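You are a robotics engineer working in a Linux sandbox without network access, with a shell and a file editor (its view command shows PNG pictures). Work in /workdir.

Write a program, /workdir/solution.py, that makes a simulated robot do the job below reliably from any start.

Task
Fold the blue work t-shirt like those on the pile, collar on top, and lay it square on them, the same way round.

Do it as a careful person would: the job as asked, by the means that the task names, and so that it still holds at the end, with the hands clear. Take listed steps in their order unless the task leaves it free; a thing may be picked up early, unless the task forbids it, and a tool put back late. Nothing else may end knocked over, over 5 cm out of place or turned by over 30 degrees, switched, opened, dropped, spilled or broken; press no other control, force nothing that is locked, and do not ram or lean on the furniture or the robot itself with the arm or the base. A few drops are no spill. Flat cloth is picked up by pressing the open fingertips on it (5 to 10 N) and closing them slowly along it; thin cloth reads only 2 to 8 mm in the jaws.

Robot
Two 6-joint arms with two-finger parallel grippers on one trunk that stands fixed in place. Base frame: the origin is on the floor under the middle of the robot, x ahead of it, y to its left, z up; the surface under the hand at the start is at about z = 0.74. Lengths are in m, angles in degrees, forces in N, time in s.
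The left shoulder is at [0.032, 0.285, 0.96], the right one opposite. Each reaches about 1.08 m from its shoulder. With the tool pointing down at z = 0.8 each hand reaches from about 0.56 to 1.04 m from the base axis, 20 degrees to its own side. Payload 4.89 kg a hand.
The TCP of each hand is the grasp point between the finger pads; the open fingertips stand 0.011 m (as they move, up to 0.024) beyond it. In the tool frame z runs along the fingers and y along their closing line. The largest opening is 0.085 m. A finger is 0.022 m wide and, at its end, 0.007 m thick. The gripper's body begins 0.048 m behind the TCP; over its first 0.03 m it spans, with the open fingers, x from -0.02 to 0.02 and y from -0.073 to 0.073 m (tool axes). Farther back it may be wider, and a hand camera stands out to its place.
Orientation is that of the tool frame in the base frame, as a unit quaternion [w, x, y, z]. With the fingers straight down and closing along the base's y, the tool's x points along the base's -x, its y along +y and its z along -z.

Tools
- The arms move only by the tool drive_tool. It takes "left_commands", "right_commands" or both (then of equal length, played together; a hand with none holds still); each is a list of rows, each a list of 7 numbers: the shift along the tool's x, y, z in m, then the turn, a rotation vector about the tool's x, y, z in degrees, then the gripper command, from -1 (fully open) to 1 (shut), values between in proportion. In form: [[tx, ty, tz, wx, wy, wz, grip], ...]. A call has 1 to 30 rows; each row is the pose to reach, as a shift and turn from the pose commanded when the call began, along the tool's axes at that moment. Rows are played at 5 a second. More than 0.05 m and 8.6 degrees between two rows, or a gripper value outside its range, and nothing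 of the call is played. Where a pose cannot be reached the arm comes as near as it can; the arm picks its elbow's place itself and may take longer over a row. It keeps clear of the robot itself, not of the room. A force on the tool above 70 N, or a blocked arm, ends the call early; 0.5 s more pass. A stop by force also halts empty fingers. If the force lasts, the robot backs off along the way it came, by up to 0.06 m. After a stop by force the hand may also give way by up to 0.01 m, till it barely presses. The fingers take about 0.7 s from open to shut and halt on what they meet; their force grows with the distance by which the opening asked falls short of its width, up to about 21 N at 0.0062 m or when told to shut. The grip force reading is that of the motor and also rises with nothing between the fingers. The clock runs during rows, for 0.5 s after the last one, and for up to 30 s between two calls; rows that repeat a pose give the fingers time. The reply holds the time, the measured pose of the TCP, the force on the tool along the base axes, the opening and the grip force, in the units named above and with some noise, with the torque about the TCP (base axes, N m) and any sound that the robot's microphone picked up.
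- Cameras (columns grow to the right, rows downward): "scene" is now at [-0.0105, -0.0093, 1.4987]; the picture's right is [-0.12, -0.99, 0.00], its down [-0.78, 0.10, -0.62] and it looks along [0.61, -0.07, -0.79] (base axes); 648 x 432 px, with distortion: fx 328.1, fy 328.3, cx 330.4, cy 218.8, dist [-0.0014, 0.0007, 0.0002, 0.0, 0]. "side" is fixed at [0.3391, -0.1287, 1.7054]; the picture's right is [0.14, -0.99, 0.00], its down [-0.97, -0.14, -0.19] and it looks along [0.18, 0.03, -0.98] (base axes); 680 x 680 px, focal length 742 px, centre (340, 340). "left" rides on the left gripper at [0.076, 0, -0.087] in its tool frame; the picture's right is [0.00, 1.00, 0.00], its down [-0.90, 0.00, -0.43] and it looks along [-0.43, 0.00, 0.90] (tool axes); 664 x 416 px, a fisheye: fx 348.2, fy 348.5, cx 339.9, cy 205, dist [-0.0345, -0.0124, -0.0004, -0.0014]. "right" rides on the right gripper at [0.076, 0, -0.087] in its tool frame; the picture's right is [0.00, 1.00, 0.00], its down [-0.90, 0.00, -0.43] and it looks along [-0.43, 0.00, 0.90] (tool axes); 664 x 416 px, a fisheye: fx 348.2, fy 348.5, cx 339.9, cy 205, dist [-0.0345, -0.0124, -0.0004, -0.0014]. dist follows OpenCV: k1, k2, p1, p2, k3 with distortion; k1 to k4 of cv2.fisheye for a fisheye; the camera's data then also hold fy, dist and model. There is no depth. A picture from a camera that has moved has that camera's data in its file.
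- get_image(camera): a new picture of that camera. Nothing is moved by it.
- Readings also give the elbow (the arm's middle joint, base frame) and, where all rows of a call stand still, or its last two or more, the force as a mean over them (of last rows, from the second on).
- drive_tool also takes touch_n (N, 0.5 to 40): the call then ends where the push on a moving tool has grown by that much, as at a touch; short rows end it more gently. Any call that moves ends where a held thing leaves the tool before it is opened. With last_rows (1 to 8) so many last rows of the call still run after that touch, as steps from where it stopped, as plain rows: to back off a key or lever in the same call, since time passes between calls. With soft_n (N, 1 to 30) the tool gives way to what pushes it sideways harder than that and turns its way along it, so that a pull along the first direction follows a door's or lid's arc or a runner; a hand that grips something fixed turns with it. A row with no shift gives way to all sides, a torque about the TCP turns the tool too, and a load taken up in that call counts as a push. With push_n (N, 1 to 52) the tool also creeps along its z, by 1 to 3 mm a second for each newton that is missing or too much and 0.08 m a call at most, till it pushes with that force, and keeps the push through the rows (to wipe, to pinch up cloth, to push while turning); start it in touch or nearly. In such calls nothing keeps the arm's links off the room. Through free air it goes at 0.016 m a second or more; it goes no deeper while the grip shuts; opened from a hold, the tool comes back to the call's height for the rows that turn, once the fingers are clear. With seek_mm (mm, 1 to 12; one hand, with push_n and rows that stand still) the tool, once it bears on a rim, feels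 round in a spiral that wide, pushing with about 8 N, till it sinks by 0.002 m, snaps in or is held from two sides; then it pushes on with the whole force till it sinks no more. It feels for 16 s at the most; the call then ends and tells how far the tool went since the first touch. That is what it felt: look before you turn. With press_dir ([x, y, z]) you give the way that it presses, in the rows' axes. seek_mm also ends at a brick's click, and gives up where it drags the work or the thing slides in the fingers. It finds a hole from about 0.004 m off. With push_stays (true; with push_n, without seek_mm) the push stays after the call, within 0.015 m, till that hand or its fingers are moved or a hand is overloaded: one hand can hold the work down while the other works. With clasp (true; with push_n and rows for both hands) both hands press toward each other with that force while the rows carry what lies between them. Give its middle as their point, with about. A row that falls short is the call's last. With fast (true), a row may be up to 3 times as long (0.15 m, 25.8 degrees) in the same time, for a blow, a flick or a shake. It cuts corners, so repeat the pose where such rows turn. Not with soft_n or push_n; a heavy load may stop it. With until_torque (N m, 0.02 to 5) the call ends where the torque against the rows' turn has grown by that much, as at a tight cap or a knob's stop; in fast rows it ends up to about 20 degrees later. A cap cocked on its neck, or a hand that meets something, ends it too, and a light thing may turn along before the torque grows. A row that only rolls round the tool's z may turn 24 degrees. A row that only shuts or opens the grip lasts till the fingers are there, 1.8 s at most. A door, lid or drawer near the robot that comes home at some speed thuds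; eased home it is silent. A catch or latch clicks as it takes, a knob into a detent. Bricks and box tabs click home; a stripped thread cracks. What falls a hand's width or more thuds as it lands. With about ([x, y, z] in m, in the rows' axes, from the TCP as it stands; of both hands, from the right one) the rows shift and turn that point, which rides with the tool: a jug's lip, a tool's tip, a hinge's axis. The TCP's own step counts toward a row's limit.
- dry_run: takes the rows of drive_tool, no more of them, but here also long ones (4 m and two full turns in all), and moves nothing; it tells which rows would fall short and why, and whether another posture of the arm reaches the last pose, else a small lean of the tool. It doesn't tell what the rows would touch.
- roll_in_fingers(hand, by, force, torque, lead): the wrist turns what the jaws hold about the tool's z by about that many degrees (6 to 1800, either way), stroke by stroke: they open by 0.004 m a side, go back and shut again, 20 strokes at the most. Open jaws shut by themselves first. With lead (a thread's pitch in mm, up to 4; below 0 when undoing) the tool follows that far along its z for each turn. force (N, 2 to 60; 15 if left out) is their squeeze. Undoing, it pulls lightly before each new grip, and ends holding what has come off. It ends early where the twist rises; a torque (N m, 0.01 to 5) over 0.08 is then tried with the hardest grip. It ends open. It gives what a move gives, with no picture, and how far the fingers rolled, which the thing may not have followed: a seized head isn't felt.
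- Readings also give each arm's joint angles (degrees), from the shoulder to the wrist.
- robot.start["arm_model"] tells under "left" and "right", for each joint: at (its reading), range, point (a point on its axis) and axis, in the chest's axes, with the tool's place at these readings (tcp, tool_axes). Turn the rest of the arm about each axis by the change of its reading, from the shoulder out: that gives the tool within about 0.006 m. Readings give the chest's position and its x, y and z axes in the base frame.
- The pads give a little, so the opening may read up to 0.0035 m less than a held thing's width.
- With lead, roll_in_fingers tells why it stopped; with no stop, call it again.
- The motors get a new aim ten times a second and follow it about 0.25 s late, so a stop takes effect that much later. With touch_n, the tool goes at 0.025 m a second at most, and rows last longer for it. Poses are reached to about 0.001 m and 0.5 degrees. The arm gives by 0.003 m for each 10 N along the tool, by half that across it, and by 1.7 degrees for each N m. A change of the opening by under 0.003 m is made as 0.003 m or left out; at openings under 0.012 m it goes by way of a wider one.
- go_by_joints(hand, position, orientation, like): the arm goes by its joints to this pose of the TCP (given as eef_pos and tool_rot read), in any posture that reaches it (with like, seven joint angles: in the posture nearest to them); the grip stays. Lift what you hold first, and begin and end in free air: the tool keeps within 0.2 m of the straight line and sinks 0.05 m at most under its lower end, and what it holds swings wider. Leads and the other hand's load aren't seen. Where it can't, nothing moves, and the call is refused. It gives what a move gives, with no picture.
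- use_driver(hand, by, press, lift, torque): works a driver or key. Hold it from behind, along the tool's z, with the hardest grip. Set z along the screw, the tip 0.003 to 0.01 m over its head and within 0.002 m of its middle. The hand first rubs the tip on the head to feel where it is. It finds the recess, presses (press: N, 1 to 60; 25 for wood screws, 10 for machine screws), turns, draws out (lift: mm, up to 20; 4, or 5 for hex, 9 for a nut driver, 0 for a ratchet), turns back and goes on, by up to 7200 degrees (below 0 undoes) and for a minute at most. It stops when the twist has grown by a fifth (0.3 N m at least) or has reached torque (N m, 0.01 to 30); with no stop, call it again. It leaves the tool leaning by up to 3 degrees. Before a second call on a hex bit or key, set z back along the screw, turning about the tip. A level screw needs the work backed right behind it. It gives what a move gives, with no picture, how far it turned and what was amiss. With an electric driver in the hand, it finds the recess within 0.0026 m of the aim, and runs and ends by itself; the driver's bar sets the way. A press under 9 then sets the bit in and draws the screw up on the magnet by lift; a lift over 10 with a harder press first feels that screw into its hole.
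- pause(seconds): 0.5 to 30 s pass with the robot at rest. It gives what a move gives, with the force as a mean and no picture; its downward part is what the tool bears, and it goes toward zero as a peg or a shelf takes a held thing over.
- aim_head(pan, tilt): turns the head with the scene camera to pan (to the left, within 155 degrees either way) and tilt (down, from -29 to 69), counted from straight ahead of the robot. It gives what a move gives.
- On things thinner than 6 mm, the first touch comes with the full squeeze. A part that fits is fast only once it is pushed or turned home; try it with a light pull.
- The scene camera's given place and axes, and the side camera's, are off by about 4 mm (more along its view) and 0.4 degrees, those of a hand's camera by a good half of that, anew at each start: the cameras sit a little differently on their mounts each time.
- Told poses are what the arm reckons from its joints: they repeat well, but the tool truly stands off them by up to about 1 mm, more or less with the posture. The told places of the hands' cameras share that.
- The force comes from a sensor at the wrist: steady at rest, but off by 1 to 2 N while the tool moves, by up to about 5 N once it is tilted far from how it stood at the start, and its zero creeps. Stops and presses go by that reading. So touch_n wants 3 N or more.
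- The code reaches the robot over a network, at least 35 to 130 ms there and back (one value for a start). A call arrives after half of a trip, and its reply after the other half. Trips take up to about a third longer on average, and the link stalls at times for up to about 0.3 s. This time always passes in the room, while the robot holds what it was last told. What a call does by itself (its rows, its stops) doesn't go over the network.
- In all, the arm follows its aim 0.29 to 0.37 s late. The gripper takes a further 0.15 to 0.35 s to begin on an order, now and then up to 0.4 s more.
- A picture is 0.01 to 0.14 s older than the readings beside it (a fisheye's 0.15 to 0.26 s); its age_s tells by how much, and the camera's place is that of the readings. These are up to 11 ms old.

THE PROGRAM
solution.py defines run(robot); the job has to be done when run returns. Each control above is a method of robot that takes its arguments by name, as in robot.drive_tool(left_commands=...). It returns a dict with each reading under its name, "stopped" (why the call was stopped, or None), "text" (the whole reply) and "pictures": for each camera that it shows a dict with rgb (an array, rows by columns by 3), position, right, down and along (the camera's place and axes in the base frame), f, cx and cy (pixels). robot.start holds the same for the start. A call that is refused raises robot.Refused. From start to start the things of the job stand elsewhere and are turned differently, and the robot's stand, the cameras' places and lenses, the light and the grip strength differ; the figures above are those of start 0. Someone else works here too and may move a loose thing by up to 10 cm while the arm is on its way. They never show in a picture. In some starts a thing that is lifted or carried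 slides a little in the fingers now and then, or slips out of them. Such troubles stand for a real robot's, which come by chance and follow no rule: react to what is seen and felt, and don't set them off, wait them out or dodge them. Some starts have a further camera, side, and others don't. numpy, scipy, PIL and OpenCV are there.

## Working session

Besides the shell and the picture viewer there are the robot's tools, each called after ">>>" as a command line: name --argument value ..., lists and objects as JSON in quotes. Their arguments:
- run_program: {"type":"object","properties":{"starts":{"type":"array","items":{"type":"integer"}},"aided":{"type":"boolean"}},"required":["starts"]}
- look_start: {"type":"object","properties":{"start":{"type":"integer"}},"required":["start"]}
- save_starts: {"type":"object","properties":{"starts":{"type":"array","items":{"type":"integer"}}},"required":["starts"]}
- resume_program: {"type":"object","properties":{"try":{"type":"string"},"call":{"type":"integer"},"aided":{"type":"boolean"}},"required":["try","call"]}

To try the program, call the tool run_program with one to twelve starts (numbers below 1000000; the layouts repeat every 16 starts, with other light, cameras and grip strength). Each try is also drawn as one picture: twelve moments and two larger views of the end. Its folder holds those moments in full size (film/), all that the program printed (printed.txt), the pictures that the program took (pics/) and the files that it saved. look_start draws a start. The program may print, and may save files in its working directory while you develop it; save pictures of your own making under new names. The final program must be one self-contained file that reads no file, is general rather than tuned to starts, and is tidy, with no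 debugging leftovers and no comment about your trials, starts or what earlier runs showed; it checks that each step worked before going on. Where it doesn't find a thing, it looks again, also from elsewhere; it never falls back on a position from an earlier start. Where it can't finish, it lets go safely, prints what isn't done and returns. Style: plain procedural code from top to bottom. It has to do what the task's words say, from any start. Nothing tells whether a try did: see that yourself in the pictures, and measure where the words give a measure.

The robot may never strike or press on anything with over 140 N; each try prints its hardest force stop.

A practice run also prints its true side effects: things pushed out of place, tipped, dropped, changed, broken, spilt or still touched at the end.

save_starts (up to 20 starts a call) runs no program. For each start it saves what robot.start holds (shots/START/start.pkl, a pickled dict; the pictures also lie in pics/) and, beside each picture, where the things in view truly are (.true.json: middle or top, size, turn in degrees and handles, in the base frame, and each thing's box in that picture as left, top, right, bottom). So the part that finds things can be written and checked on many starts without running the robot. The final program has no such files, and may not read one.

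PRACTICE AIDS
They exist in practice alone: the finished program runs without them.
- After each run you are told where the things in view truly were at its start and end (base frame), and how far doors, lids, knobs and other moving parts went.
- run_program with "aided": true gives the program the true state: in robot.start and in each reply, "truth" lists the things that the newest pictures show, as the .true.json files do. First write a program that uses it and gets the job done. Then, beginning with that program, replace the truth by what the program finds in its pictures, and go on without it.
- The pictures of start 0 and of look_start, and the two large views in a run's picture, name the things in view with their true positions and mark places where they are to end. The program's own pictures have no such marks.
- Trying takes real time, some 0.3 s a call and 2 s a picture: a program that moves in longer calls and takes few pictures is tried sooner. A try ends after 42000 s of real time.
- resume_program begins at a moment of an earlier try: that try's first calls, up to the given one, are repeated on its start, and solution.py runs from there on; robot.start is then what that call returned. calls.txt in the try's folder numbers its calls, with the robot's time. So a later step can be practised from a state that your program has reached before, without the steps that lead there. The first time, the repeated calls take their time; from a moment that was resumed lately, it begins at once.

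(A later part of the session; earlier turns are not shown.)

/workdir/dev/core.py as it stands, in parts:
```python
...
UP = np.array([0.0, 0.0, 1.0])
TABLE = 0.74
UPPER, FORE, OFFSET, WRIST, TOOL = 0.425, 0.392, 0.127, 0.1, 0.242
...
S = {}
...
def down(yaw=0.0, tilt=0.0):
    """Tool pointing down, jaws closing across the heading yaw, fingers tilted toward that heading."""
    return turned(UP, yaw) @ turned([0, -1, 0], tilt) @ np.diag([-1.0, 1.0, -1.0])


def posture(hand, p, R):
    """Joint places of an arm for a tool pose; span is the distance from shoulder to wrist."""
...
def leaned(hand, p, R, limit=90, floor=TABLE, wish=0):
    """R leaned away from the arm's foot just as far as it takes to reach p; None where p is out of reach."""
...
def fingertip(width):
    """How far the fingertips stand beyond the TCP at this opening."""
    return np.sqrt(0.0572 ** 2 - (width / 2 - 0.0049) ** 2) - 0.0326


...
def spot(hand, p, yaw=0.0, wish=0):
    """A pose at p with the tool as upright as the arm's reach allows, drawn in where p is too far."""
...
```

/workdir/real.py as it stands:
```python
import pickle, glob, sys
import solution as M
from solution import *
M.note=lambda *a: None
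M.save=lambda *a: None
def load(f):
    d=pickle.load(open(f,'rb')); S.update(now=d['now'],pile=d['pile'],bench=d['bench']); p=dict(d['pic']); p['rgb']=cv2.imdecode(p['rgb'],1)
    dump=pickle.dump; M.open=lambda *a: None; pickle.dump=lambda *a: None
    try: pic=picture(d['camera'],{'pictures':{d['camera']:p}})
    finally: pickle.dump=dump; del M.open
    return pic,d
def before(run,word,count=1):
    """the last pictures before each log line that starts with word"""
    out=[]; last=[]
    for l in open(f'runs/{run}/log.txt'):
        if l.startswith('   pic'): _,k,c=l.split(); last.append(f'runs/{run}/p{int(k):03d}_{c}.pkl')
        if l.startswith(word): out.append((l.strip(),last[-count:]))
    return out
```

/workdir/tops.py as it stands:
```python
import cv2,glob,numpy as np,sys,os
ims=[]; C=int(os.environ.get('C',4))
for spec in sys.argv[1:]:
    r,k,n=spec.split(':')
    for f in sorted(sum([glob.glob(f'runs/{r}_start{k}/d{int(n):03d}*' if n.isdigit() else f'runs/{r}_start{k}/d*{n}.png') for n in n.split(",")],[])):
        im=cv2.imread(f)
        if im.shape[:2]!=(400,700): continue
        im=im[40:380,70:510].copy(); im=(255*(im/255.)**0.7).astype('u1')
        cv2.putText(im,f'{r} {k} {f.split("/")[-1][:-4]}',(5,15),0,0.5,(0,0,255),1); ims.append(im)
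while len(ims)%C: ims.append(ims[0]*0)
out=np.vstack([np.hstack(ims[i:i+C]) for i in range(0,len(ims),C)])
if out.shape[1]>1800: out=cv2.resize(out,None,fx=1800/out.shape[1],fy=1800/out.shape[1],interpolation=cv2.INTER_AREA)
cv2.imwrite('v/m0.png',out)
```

View /workdir/v/m0.png

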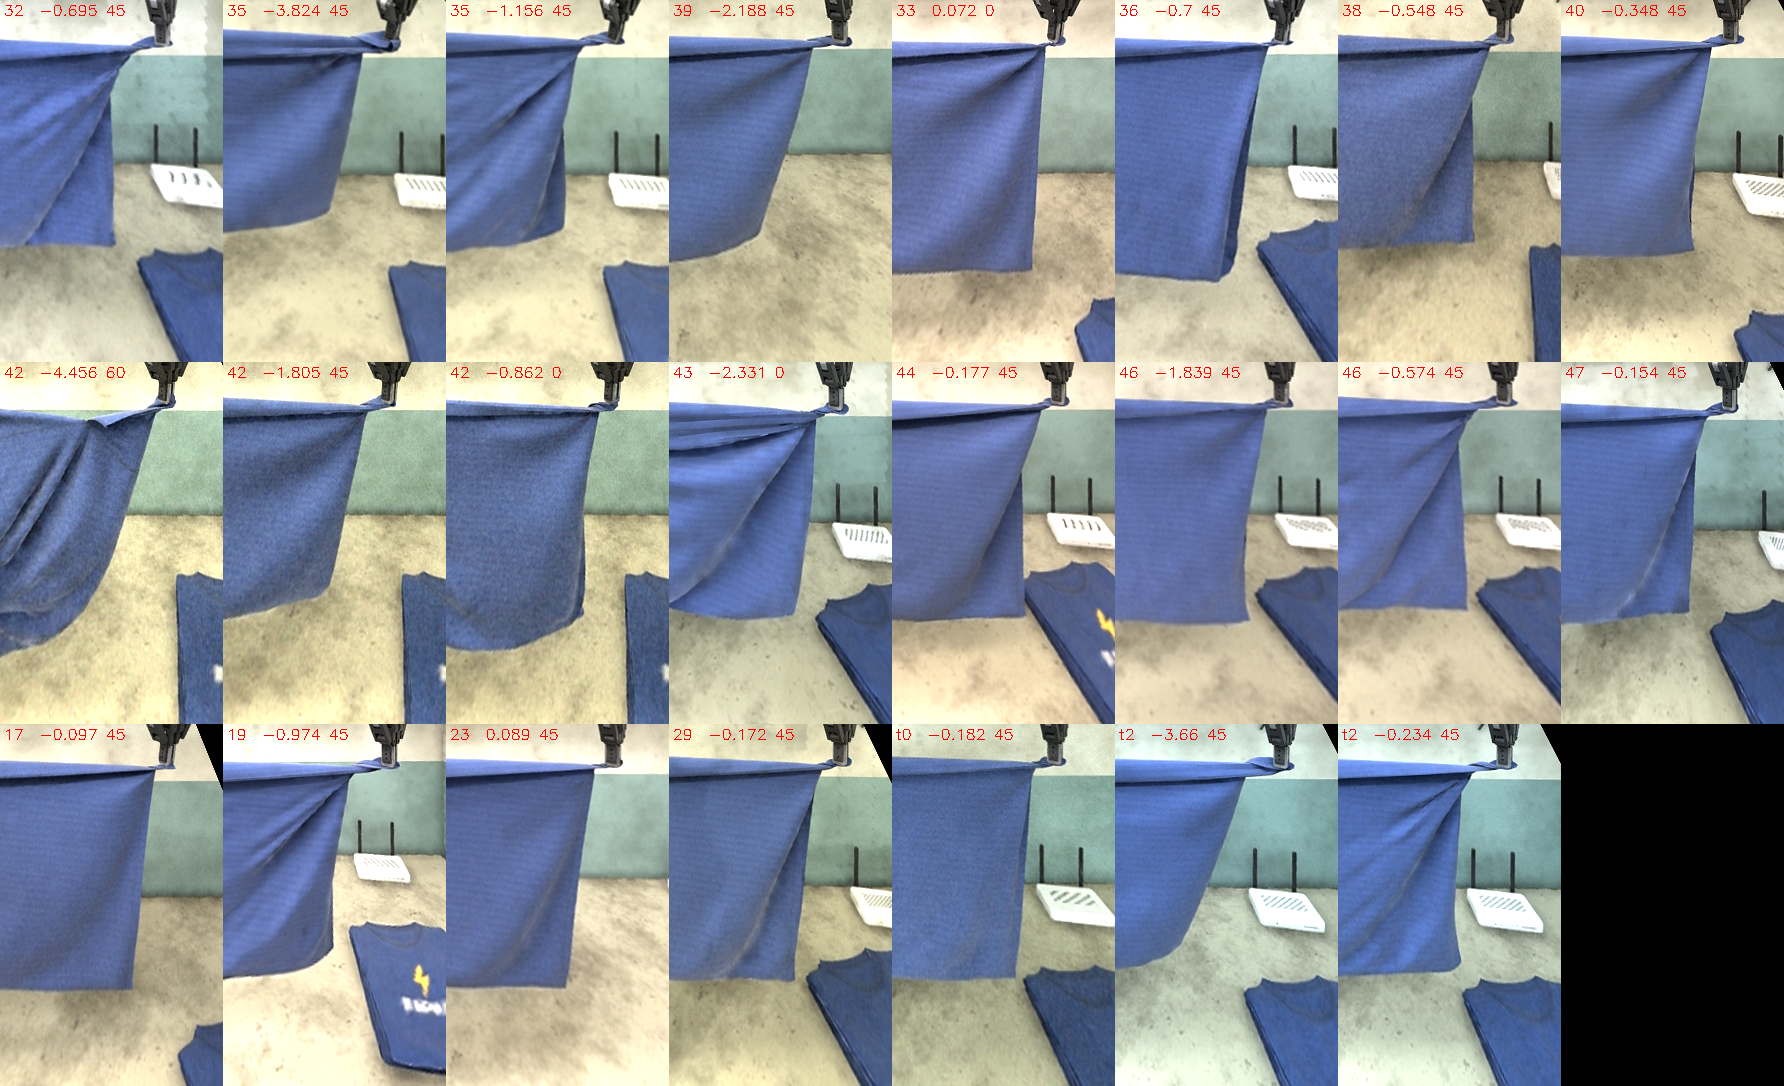

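```bash
cd /workdir && grep -v "truth\|pic " runs/026_start35/log.txt | awk '/^t=33[0-9]|^t=34[0-3]|leant/' | cut -c1-260; echo; grep -v "truth\|pic " runs/026_start35/log.txt | awk '/^t=28[6-9]|^t=29[0-6]|^t=31[0-9]/' | cut -c1-200; echo; grep -v "truth\|pic " runs/026_start40/log.txt | grep -B7 -A8 "stopped in row 5 (left hand): the force on the tool [^c]" | cut -c1-330
```

```text
t=331.9 n=14 real=31 | l [0.7   0.443 1.445] F[-0.2, 0.6, -0.9] w=0.0032 | r [ 0.693 -0.19   1.347] F[-0.4, 0.1, -1.5] w=0.0024
t=333.2 n=3 real=10 | l [0.693 0.463 1.45 ] F[0.0, -1.9, -1.7] w=0.0032 | r [ 0.693 -0.214  1.35 ] F[0.2, 3.3, -0.6] w=0.0024
t=338.4 n=20 real=44 | l [1.045 0.564 0.803] F[0.1, -0.8, -0.2] w=0.0032 | r [ 1.044 -0.123  0.8  ] F[-0.3, 2.9, -0.5] w=0.0024
   >> the right forearm leant on something, up to 74 N / hardest press of base, trunk or arm so far: 34 N / stops so far: 1 / stopped in row 3 (right hand): the arm was blocked (forearm on something outside); the commanded pose is now the measured one
t=340.0 n=3 real=18 | l [1.058 0.551 0.774] F[-0.4, 0.9, 0.5] w=0.0032 | r [ 1.053 -0.115  0.779] F[0.0, 1.8, -1.6] w=0.0024
   >> the right forearm leant on something, up to 13 N / hardest press of base, trunk or arm so far: 34 N / stops so far: 1
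t=342.2 n=1 real=23 | l [1.058 0.551 0.775] F[0.3, 2.0, 2.0] w=0.0456 | r [ 1.053 -0.116  0.778] F[0.5, 1.2, -1.1] w=0.0451
   >> the right forearm leant on something, up to 15 N / hardest press of base, trunk or arm so far: 34 N / stops so far: 1

t=286.1 n=14 real=33 | l [0.698 0.407 1.445] F[0.1, 0.6, -0.8] w=0.0032 | r [ 0.694 -0.194  1.346] F[0.0, 0.7, -1.4] w=0.0024
t=287.8 n=3 real=14 | l [0.693 0.43  1.449] F[-0.6, -0.5, -1.6] w=0.0032 | r [ 0.693 -0.214  1.35 ] F[0.0, 1.6, -1.7] w=0.0024
t=292.7 n=19 real=42 | l [1.038 0.56  0.802] F[-0.3, 0.9, -0.8] w=0.0032 | r [ 1.03  -0.089  0.798] F[0.1, 1.3, -1.5] w=0.0029
t=294.4 n=4 real=19 | l [1.049 0.55  0.776] F[-0.1, 1.2, 0.1] w=0.0032 | r [ 1.035 -0.086  0.773] F[0.5, 1.0, -0.8] w=0.0024
t=296.0 n=1 real=13 | l [1.049 0.55  0.776] F[0.7, 1.2, 1.8] w=0.0451 | r [ 1.035 -0.086  0.774] F[-0.2, 0.7, 2.4] w=0.0451
t=310.0 n=3 real=12 | l [0.694 0.419 1.451] F[0.2, -0.5, -1.3] w=0.0029 | r [ 0.693 -0.214  1.35 ] F[-0.1, 1.9, -0.6] w=0.0024
t=316.0 n=20 real=54 | l [1.038 0.557 0.803] F[-0.4, 0.7, -0.3] w=0.0029 | r [ 1.033 -0.08   0.8  ] F[-0.5, 1.1, -1.1] w=0.0024
t=318.1 n=2 real=23 | l [1.049 0.55  0.773] F[-0.1, 1.5, 0.5] w=0.0029 | r [ 1.034 -0.078  0.771] F[0.3, 0.6, -0.8] w=0.0024
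t=319.9 n=1 real=14 | l [1.048 0.551 0.774] F[-0.1, 1.4, 2.6] w=0.0449 | r [ 1.034 -0.078  0.773] F[0.4, 1.0, 1.6] w=0.0451

t=141.1 n=7 real=11 | l [0.699 0.289 1.009] F[1.3, -0.5, -0.4] w=0.0848 | r [ 0.699 -0.301  1.009] F[0.5, 0.1, 0.0] w=0.0848
far [0.14, 0.139, 0.139, 0.138, 0.14, 0.142, 0.135, 0.136]
side [0.813, 0.481, -90.466] guess [0.78, 0.479, -90.0] faults [0.309, 0.208, 0.343, -0.047, 0.32] face False 0.003
t=143.6 n=6 real=1 | l [0.444 0.315 0.882] F[0.7, -0.3, 0.0] w=0.0447 | r [ 0.568 -0.197  0.882] F[0.6, -0.4, 0.4] w=0.0447
target left [0.444, 0.314] [1.0, -0.008] 0.04 -> [0.447, 0.315] [0.996, -0.086]
target right [0.567, -0.198] [0.713, 0.701] 0.04 -> [0.567, -0.199] [0.671, 0.741]
t=145.6 n=5 real=13 | l [0.468 0.312 0.766] F[0.1, -0.9, 8.5] w=0.03 | r [ 0.587 -0.178  0.766] F[-0.9, -0.8, 8.7] w=0.0304
   >> stops so far: 1, the hardest at 82 N / stopped in row 5 (left hand): the force on the tool passed its limit at 82 N (the readings are from after the stop); the commanded pose is now the measured one
t=147.8 n=5 real=41 | l [0.483 0.313 0.767] F[0.6, -1.0, 2.1] w=0.0021 | r [ 0.602 -0.178  0.767] F[0.3, -0.9, 3.3] w=0.0036
   >> stops so far: 1, the hardest at 82 N
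t=148.8 n=1 real=19 | l [0.483 0.313 0.767] F[-0.3, -0.5, 4.3] w=0.0021 | r [ 0.602 -0.178  0.767] F[0.5, -0.2, 3.1] w=0.0036
   >> stops so far: 1, the hardest at 82 N
t=151.4 n=8 real=44 | l [0.286 0.317 0.774] F[1.6, -0.7, -0.5] w=0.0023 | r [ 0.401 -0.182  0.776] F[0.8, 0.2, 0.1] w=0.0036
far fold [0.777, 0.142] -91.809 fit [0.612, 0.483, -90.466] flap 0.191 0.066
   >> stops so far: 1, the hardest at 82 N
t=157.4 n=18 real=79 | l [0.627 0.308 0.783] F[1.2, -0.8, -0.7] w=0.0021 | r [ 0.509 -0.186  0.783] F[1.2, -2.0, 0.0] w=0.0036
```

```bash
cd /workdir && cat > t27.py <<'EOF'
from real import *
S['bench']={'front':0.55,'back':1.34,'left':0.94}
for p,yaw in (([1.053,-0.115,0.779],90),([1.056,-0.115,0.772],90),([1.035,-0.086,0.764],90),([1.044,-0.123,0.792],90)):
    q,R=spot('right',p,yaw); a=posture('right',q-R[:,2]*fingertip(0)-0.012*UP,R)
    print(q.round(3),R[:,2].round(2),round(np.degrees(np.arccos(-R[2,2]))),{k:np.round(v,3) for k,v in a.items()})
for lim in (60,50,45,40,30):
  for yy in (-0.12,-0.2,0.0):
    x=1.2
    while leaned('right',[x,yy,TABLE+0.03],down(90),lim) is None: x-=0.005
    print(lim,yy,round(x,3),end=' | ')
  print()
EOF
python3 t27.py; grep -h "^pile \[" runs/026_start{35,36}/log.txt; grep -h "^side" runs/026_start{35,36}/log.txt | cut -c1-70
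```

```text
[ 1.053 -0.115  0.779] [ 0.61  0.19 -0.77] 40 {'span': np.float64(0.783), 'roll': np.float64(79.393), 'wrist': array([ 0.889, -0.165,  0.971]), 'cuff': array([ 0.813, -0.177,  0.907]), 'inward': array([-0.151,  0.989,  0.   ]), 'elbow': array([ 0.471, -0.357,  1.049])}
[ 1.056 -0.115  0.772] [ 0.61  0.19 -0.77] 40 {'span': np.float64(0.786), 'roll': np.float64(79.42), 'wrist': array([ 0.892, -0.165,  0.964]), 'cuff': array([ 0.816, -0.177,  0.9  ]), 'inward': array([-0.15 ,  0.989,  0.   ]), 'elbow': array([ 0.473, -0.357,  1.039])}
[ 1.035 -0.086  0.764] [ 0.56  0.19 -0.81] 36 {'span': np.float64(0.785), 'roll': np.float64(77.866), 'wrist': array([ 0.887, -0.137,  0.968]), 'cuff': array([ 0.807, -0.152,  0.909]), 'inward': array([-0.183,  0.983,  0.   ]), 'elbow': array([ 0.469, -0.344,  1.046])}
[ 1.044 -0.123  0.792] [ 0.54  0.16 -0.83] 34 {'span': np.float64(0.787), 'roll': np.float64(80.108), 'wrist': array([ 0.901, -0.166,  1.001]), 'cuff': array([ 0.819, -0.178,  0.945]), 'inward': array([-0.148,  0.989,  0.   ]), 'elbow': array([ 0.468, -0.359,  1.063])}
60 -0.12 1.07 | 60 -0.2 1.09 | 60 0.0 1.03 | 
50 -0.12 1.07 | 50 -0.2 1.09 | 50 0.0 1.025 | 
45 -0.12 1.06 | 45 -0.2 1.08 | 45 0.0 1.02 | 
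40 -0.12 1.055 | 40 -0.2 1.075 | 40 0.0 1.01 | 
30 -0.12 1.03 | 30 -0.2 1.055 | 30 0.0 0.985 | 
pile [0.771, -0.391, -4.351] bench {'front': 0.553, 'back': 1.339, 'left': 0.931, 'right': -0.782}
pile [0.815, -0.41, 15.446] bench {'front': 0.496, 'back': 1.282, 'right': -0.821}
pile [0.816, -0.41, 14.647] bench {'front': 0.496, 'back': 1.282, 'right': -0.821, 'left': 0.883}
side [0.9, 0.592, -77.026] guess [0.864, 0.593, -90.0] faults [0.601, 
side [0.884, 0.594, -83.15] guess [0.874, 0.593, -90.0] faults [0.0, -
side [0.912, 0.593, -89.564] guess [0.916, 0.593, -90.0] faults [0.068
side [0.907, 0.594, -83.571] guess [0.916, 0.593, -90.0] faults [0.0, 
side [0.943, 0.558, -91.185] guess [0.926, 0.593, -90.0] faults [0.0, 
side [0.923, 0.585, -89.213] guess [0.877, 0.587, -90.0] faults [0.829
side [0.97, 0.578, -92.869] guess [0.928, 0.587, -90.0] faults [0.204,
```

```bash
cd /workdir && cat > t27.py <<'EOF'
from real import *
S['bench']={'front':0.55,'back':1.34,'left':0.94}
for p,yaw in (([1.057,-0.123,0.792],90),([1.069,-0.119,0.772],90),([1.069,-0.114,0.764],90),([1.069,-0.114,0.764],100)):
    q,R=spot('right',p,yaw); t=q-R[:,2]*fingertip(0)-0.012*UP; a=posture('right',t,R)
    print(t.round(3),round(np.degrees(np.arccos(-R[2,2]))),'forearm end',(a['cuff']-a['inward']*OFFSET).round(3))
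EOF
python3 t27.py; grep -v "truth\|pic " runs/026_start46/log.txt | sed -n '/^collar/,$p' | cut -c1-250; grep "^pile\|sweep" runs/026_start{46,44,36}/log.txt | cut -c1-220
```

```text
[ 1.042 -0.127  0.799] 40 forearm end [ 0.835 -0.309  0.92 ]
[ 1.052 -0.124  0.776] 48 forearm end [ 0.83  -0.311  0.864]
[ 1.051 -0.12   0.767] 52 forearm end [ 0.825 -0.309  0.838]
[ 1.051 -0.12   0.767] 52 forearm end [ 0.825 -0.309  0.838]
collar [-0.003, 0.179] 0.60779995
t=391.3 n=2 real=1 | l [0.42  0.62  1.051] F[-0.5, -0.4, -0.7] w=0.0448 | r [ 0.808 -0.417  0.94 ] F[-0.1, 0.3, -0.2] w=0.0852
t=393.9 n=9 real=1 | l [0.42 0.62 1.05] F[-0.5, -0.2, -0.7] w=0.0448 | r [ 0.629 -0.288  0.879] F[2.1, -2.2, 1.1] w=0.0804
t=397.8 n=16 real=22 | l [0.42 0.62 1.05] F[-0.5, -0.4, -0.9] w=0.0448 | r [ 0.688 -0.426  0.765] F[0.2, 4.1, 8.2] w=0.0816
   >> stopped in row 3 (right hand): the held thing left the tool; the commanded pose is now the measured one
t=399.0 n=5 real=3 | l [0.42  0.62  1.051] F[-0.8, 0.4, 0.0] w=0.0448 | r [ 0.681 -0.396  0.81 ] F[1.8, -1.4, 1.0] w=0.0804
t=400.3 n=3 real=1 | l [0.42  0.62  1.051] F[-0.2, -0.1, -0.1] w=0.0448 | r [ 0.679 -0.389  0.916] F[2.0, -1.7, 1.1] w=0.0804
t=403.0 n=10 real=1 | l [0.42  0.62  1.051] F[0.3, -0.1, 0.0] w=0.0448 | r [ 0.571 -0.63   1.14 ] F[0.7, 0.3, 0.3] w=0.0852
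pile seen [0.738, -0.578, 16.898] 0.294 [([0.73, -0.579, 0.769], 19.0), ([0.741, -0.568, 0.749], 17.0)]
t=405.0 n=5 real=1 | l [0.42  0.62  1.051] F[-0.5, 0.2, -0.5] w=0.0448 | r [ 0.42 -0.4   1.05] F[0.6, 0.2, -0.2] w=0.0452
runs/026_start46/log.txt:pile [0.73, -0.585, 14.036] bench {'front': 0.409, 'back': 1.198, 'left': 0.676, 'right': -1.031}
runs/026_start46/log.txt:sweep 0.04 left [-0.5   0.01 -0.87] [-0.5   0.01 -0.87] right [-0.5   0.02 -0.87] [-0.5   0.02 -0.87]
runs/026_start46/log.txt:pile seen [0.736, -0.582, 16.559] 0.265 [([0.727, -0.581, 0.769], 17.0), ([0.739, -0.572, 0.749], 14.0)]
runs/026_start46/log.txt:pile goal [0.736, -0.452, 22.0]
runs/026_start46/log.txt:pile seen [0.719, -0.463, 27.127] 0.262 [([0.71, -0.463, 0.769], 27.0), ([0.72, -0.469, 0.749], 24.0)]
runs/026_start46/log.txt:sweep 0.1 left [ 0.18 -0.47 -0.86] [ 0.25 -0.6  -0.76] right [-0.07 -0.03 -1.  ] [-0.07 -0.03 -1.  ]
runs/026_start46/log.txt:pile seen [0.738, -0.578, 16.898] 0.294 [([0.73, -0.579, 0.769], 19.0), ([0.741, -0.568, 0.749], 17.0)]
runs/026_start44/log.txt:pile [0.741, -0.486, 12.265] bench {'front': 0.403, 'back': 1.183, 'left': 0.775, 'right': -0.929}
runs/026_start44/log.txt:sweep 0.04 left [-0.5   0.01 -0.86] [-0.5   0.01 -0.86] right [-0.5   0.01 -0.87] [-0.5   0.01 -0.87]
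runs/026_start44/log.txt:pile seen [0.745, -0.484, 12.853] 0.269 [([0.743, -0.481, 0.769], 13.0), ([0.756, -0.469, 0.749], 10.0)]
runs/026_start44/log.txt:pile goal [0.745, -0.384, 12.853]
runs/026_start44/log.txt:pile seen [0.735, -0.389, 15.817] 0.263 [([0.734, -0.386, 0.769], 16.0), ([0.746, -0.385, 0.749], 13.0)]
runs/026_start44/log.txt:sweep 0.095 left [ 0.16 -0.31 -0.94] [ 0.49 -0.38 -0.79] right [-0.09 -0.03 -1.  ] [-0.04 -0.19 -0.98]
runs/026_start44/log.txt:pile seen [0.745, -0.471, 11.554] 0.304 [([0.746, -0.476, 0.769], 13.0), ([0.758, -0.463, 0.749], 12.0)]
runs/026_start36/log.txt:pile [0.815, -0.41, 15.446] bench {'front': 0.496, 'back': 1.282, 'right': -0.821}
runs/026_start36/log.txt:pile [0.816, -0.41, 14.647] bench {'front': 0.496, 'back': 1.282, 'right': -0.821, 'left': 0.883}
runs/026_start36/log.txt:sweep 0.04 left [-0.5   0.   -0.87] [-0.5   0.   -0.87] right [-0.5   0.   -0.87] [-0.5   0.   -0.87]
runs/026_start36/log.txt:pile seen [0.825, -0.409, 15.999] 0.267 [([0.82, -0.407, 0.769], 16.0), ([0.832, -0.398, 0.749], 14.0)]
runs/026_start36/log.txt:pile goal [0.825, -0.339, 22.0]
runs/026_start36/log.txt:pile seen [0.813, -0.349, 25.743] 0.264 [([0.808, -0.347, 0.769], 26.0), ([0.818, -0.354, 0.749], 23.0)]
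runs/026_start36/log.txt:sweep 0.098 left [ 0.22 -0.28 -0.94] [ 0.42 -0.36 -0.84] right [-0.09 -0.04 -1.  ] [ 0.29 -0.05 -0.95]
runs/026_start36/log.txt:pile seen [0.83, -0.415, 18.857] 0.317 [([0.823, -0.403, 0.769], 18.0), ([0.833, -0.395, 0.749], 16.0)]
```

```bash
cd /workdir && C=4 python3 tops.py 026:43:tip,hem,collar 026:32:1,2,3 026:39:1,2
```

```text
(no output)
```

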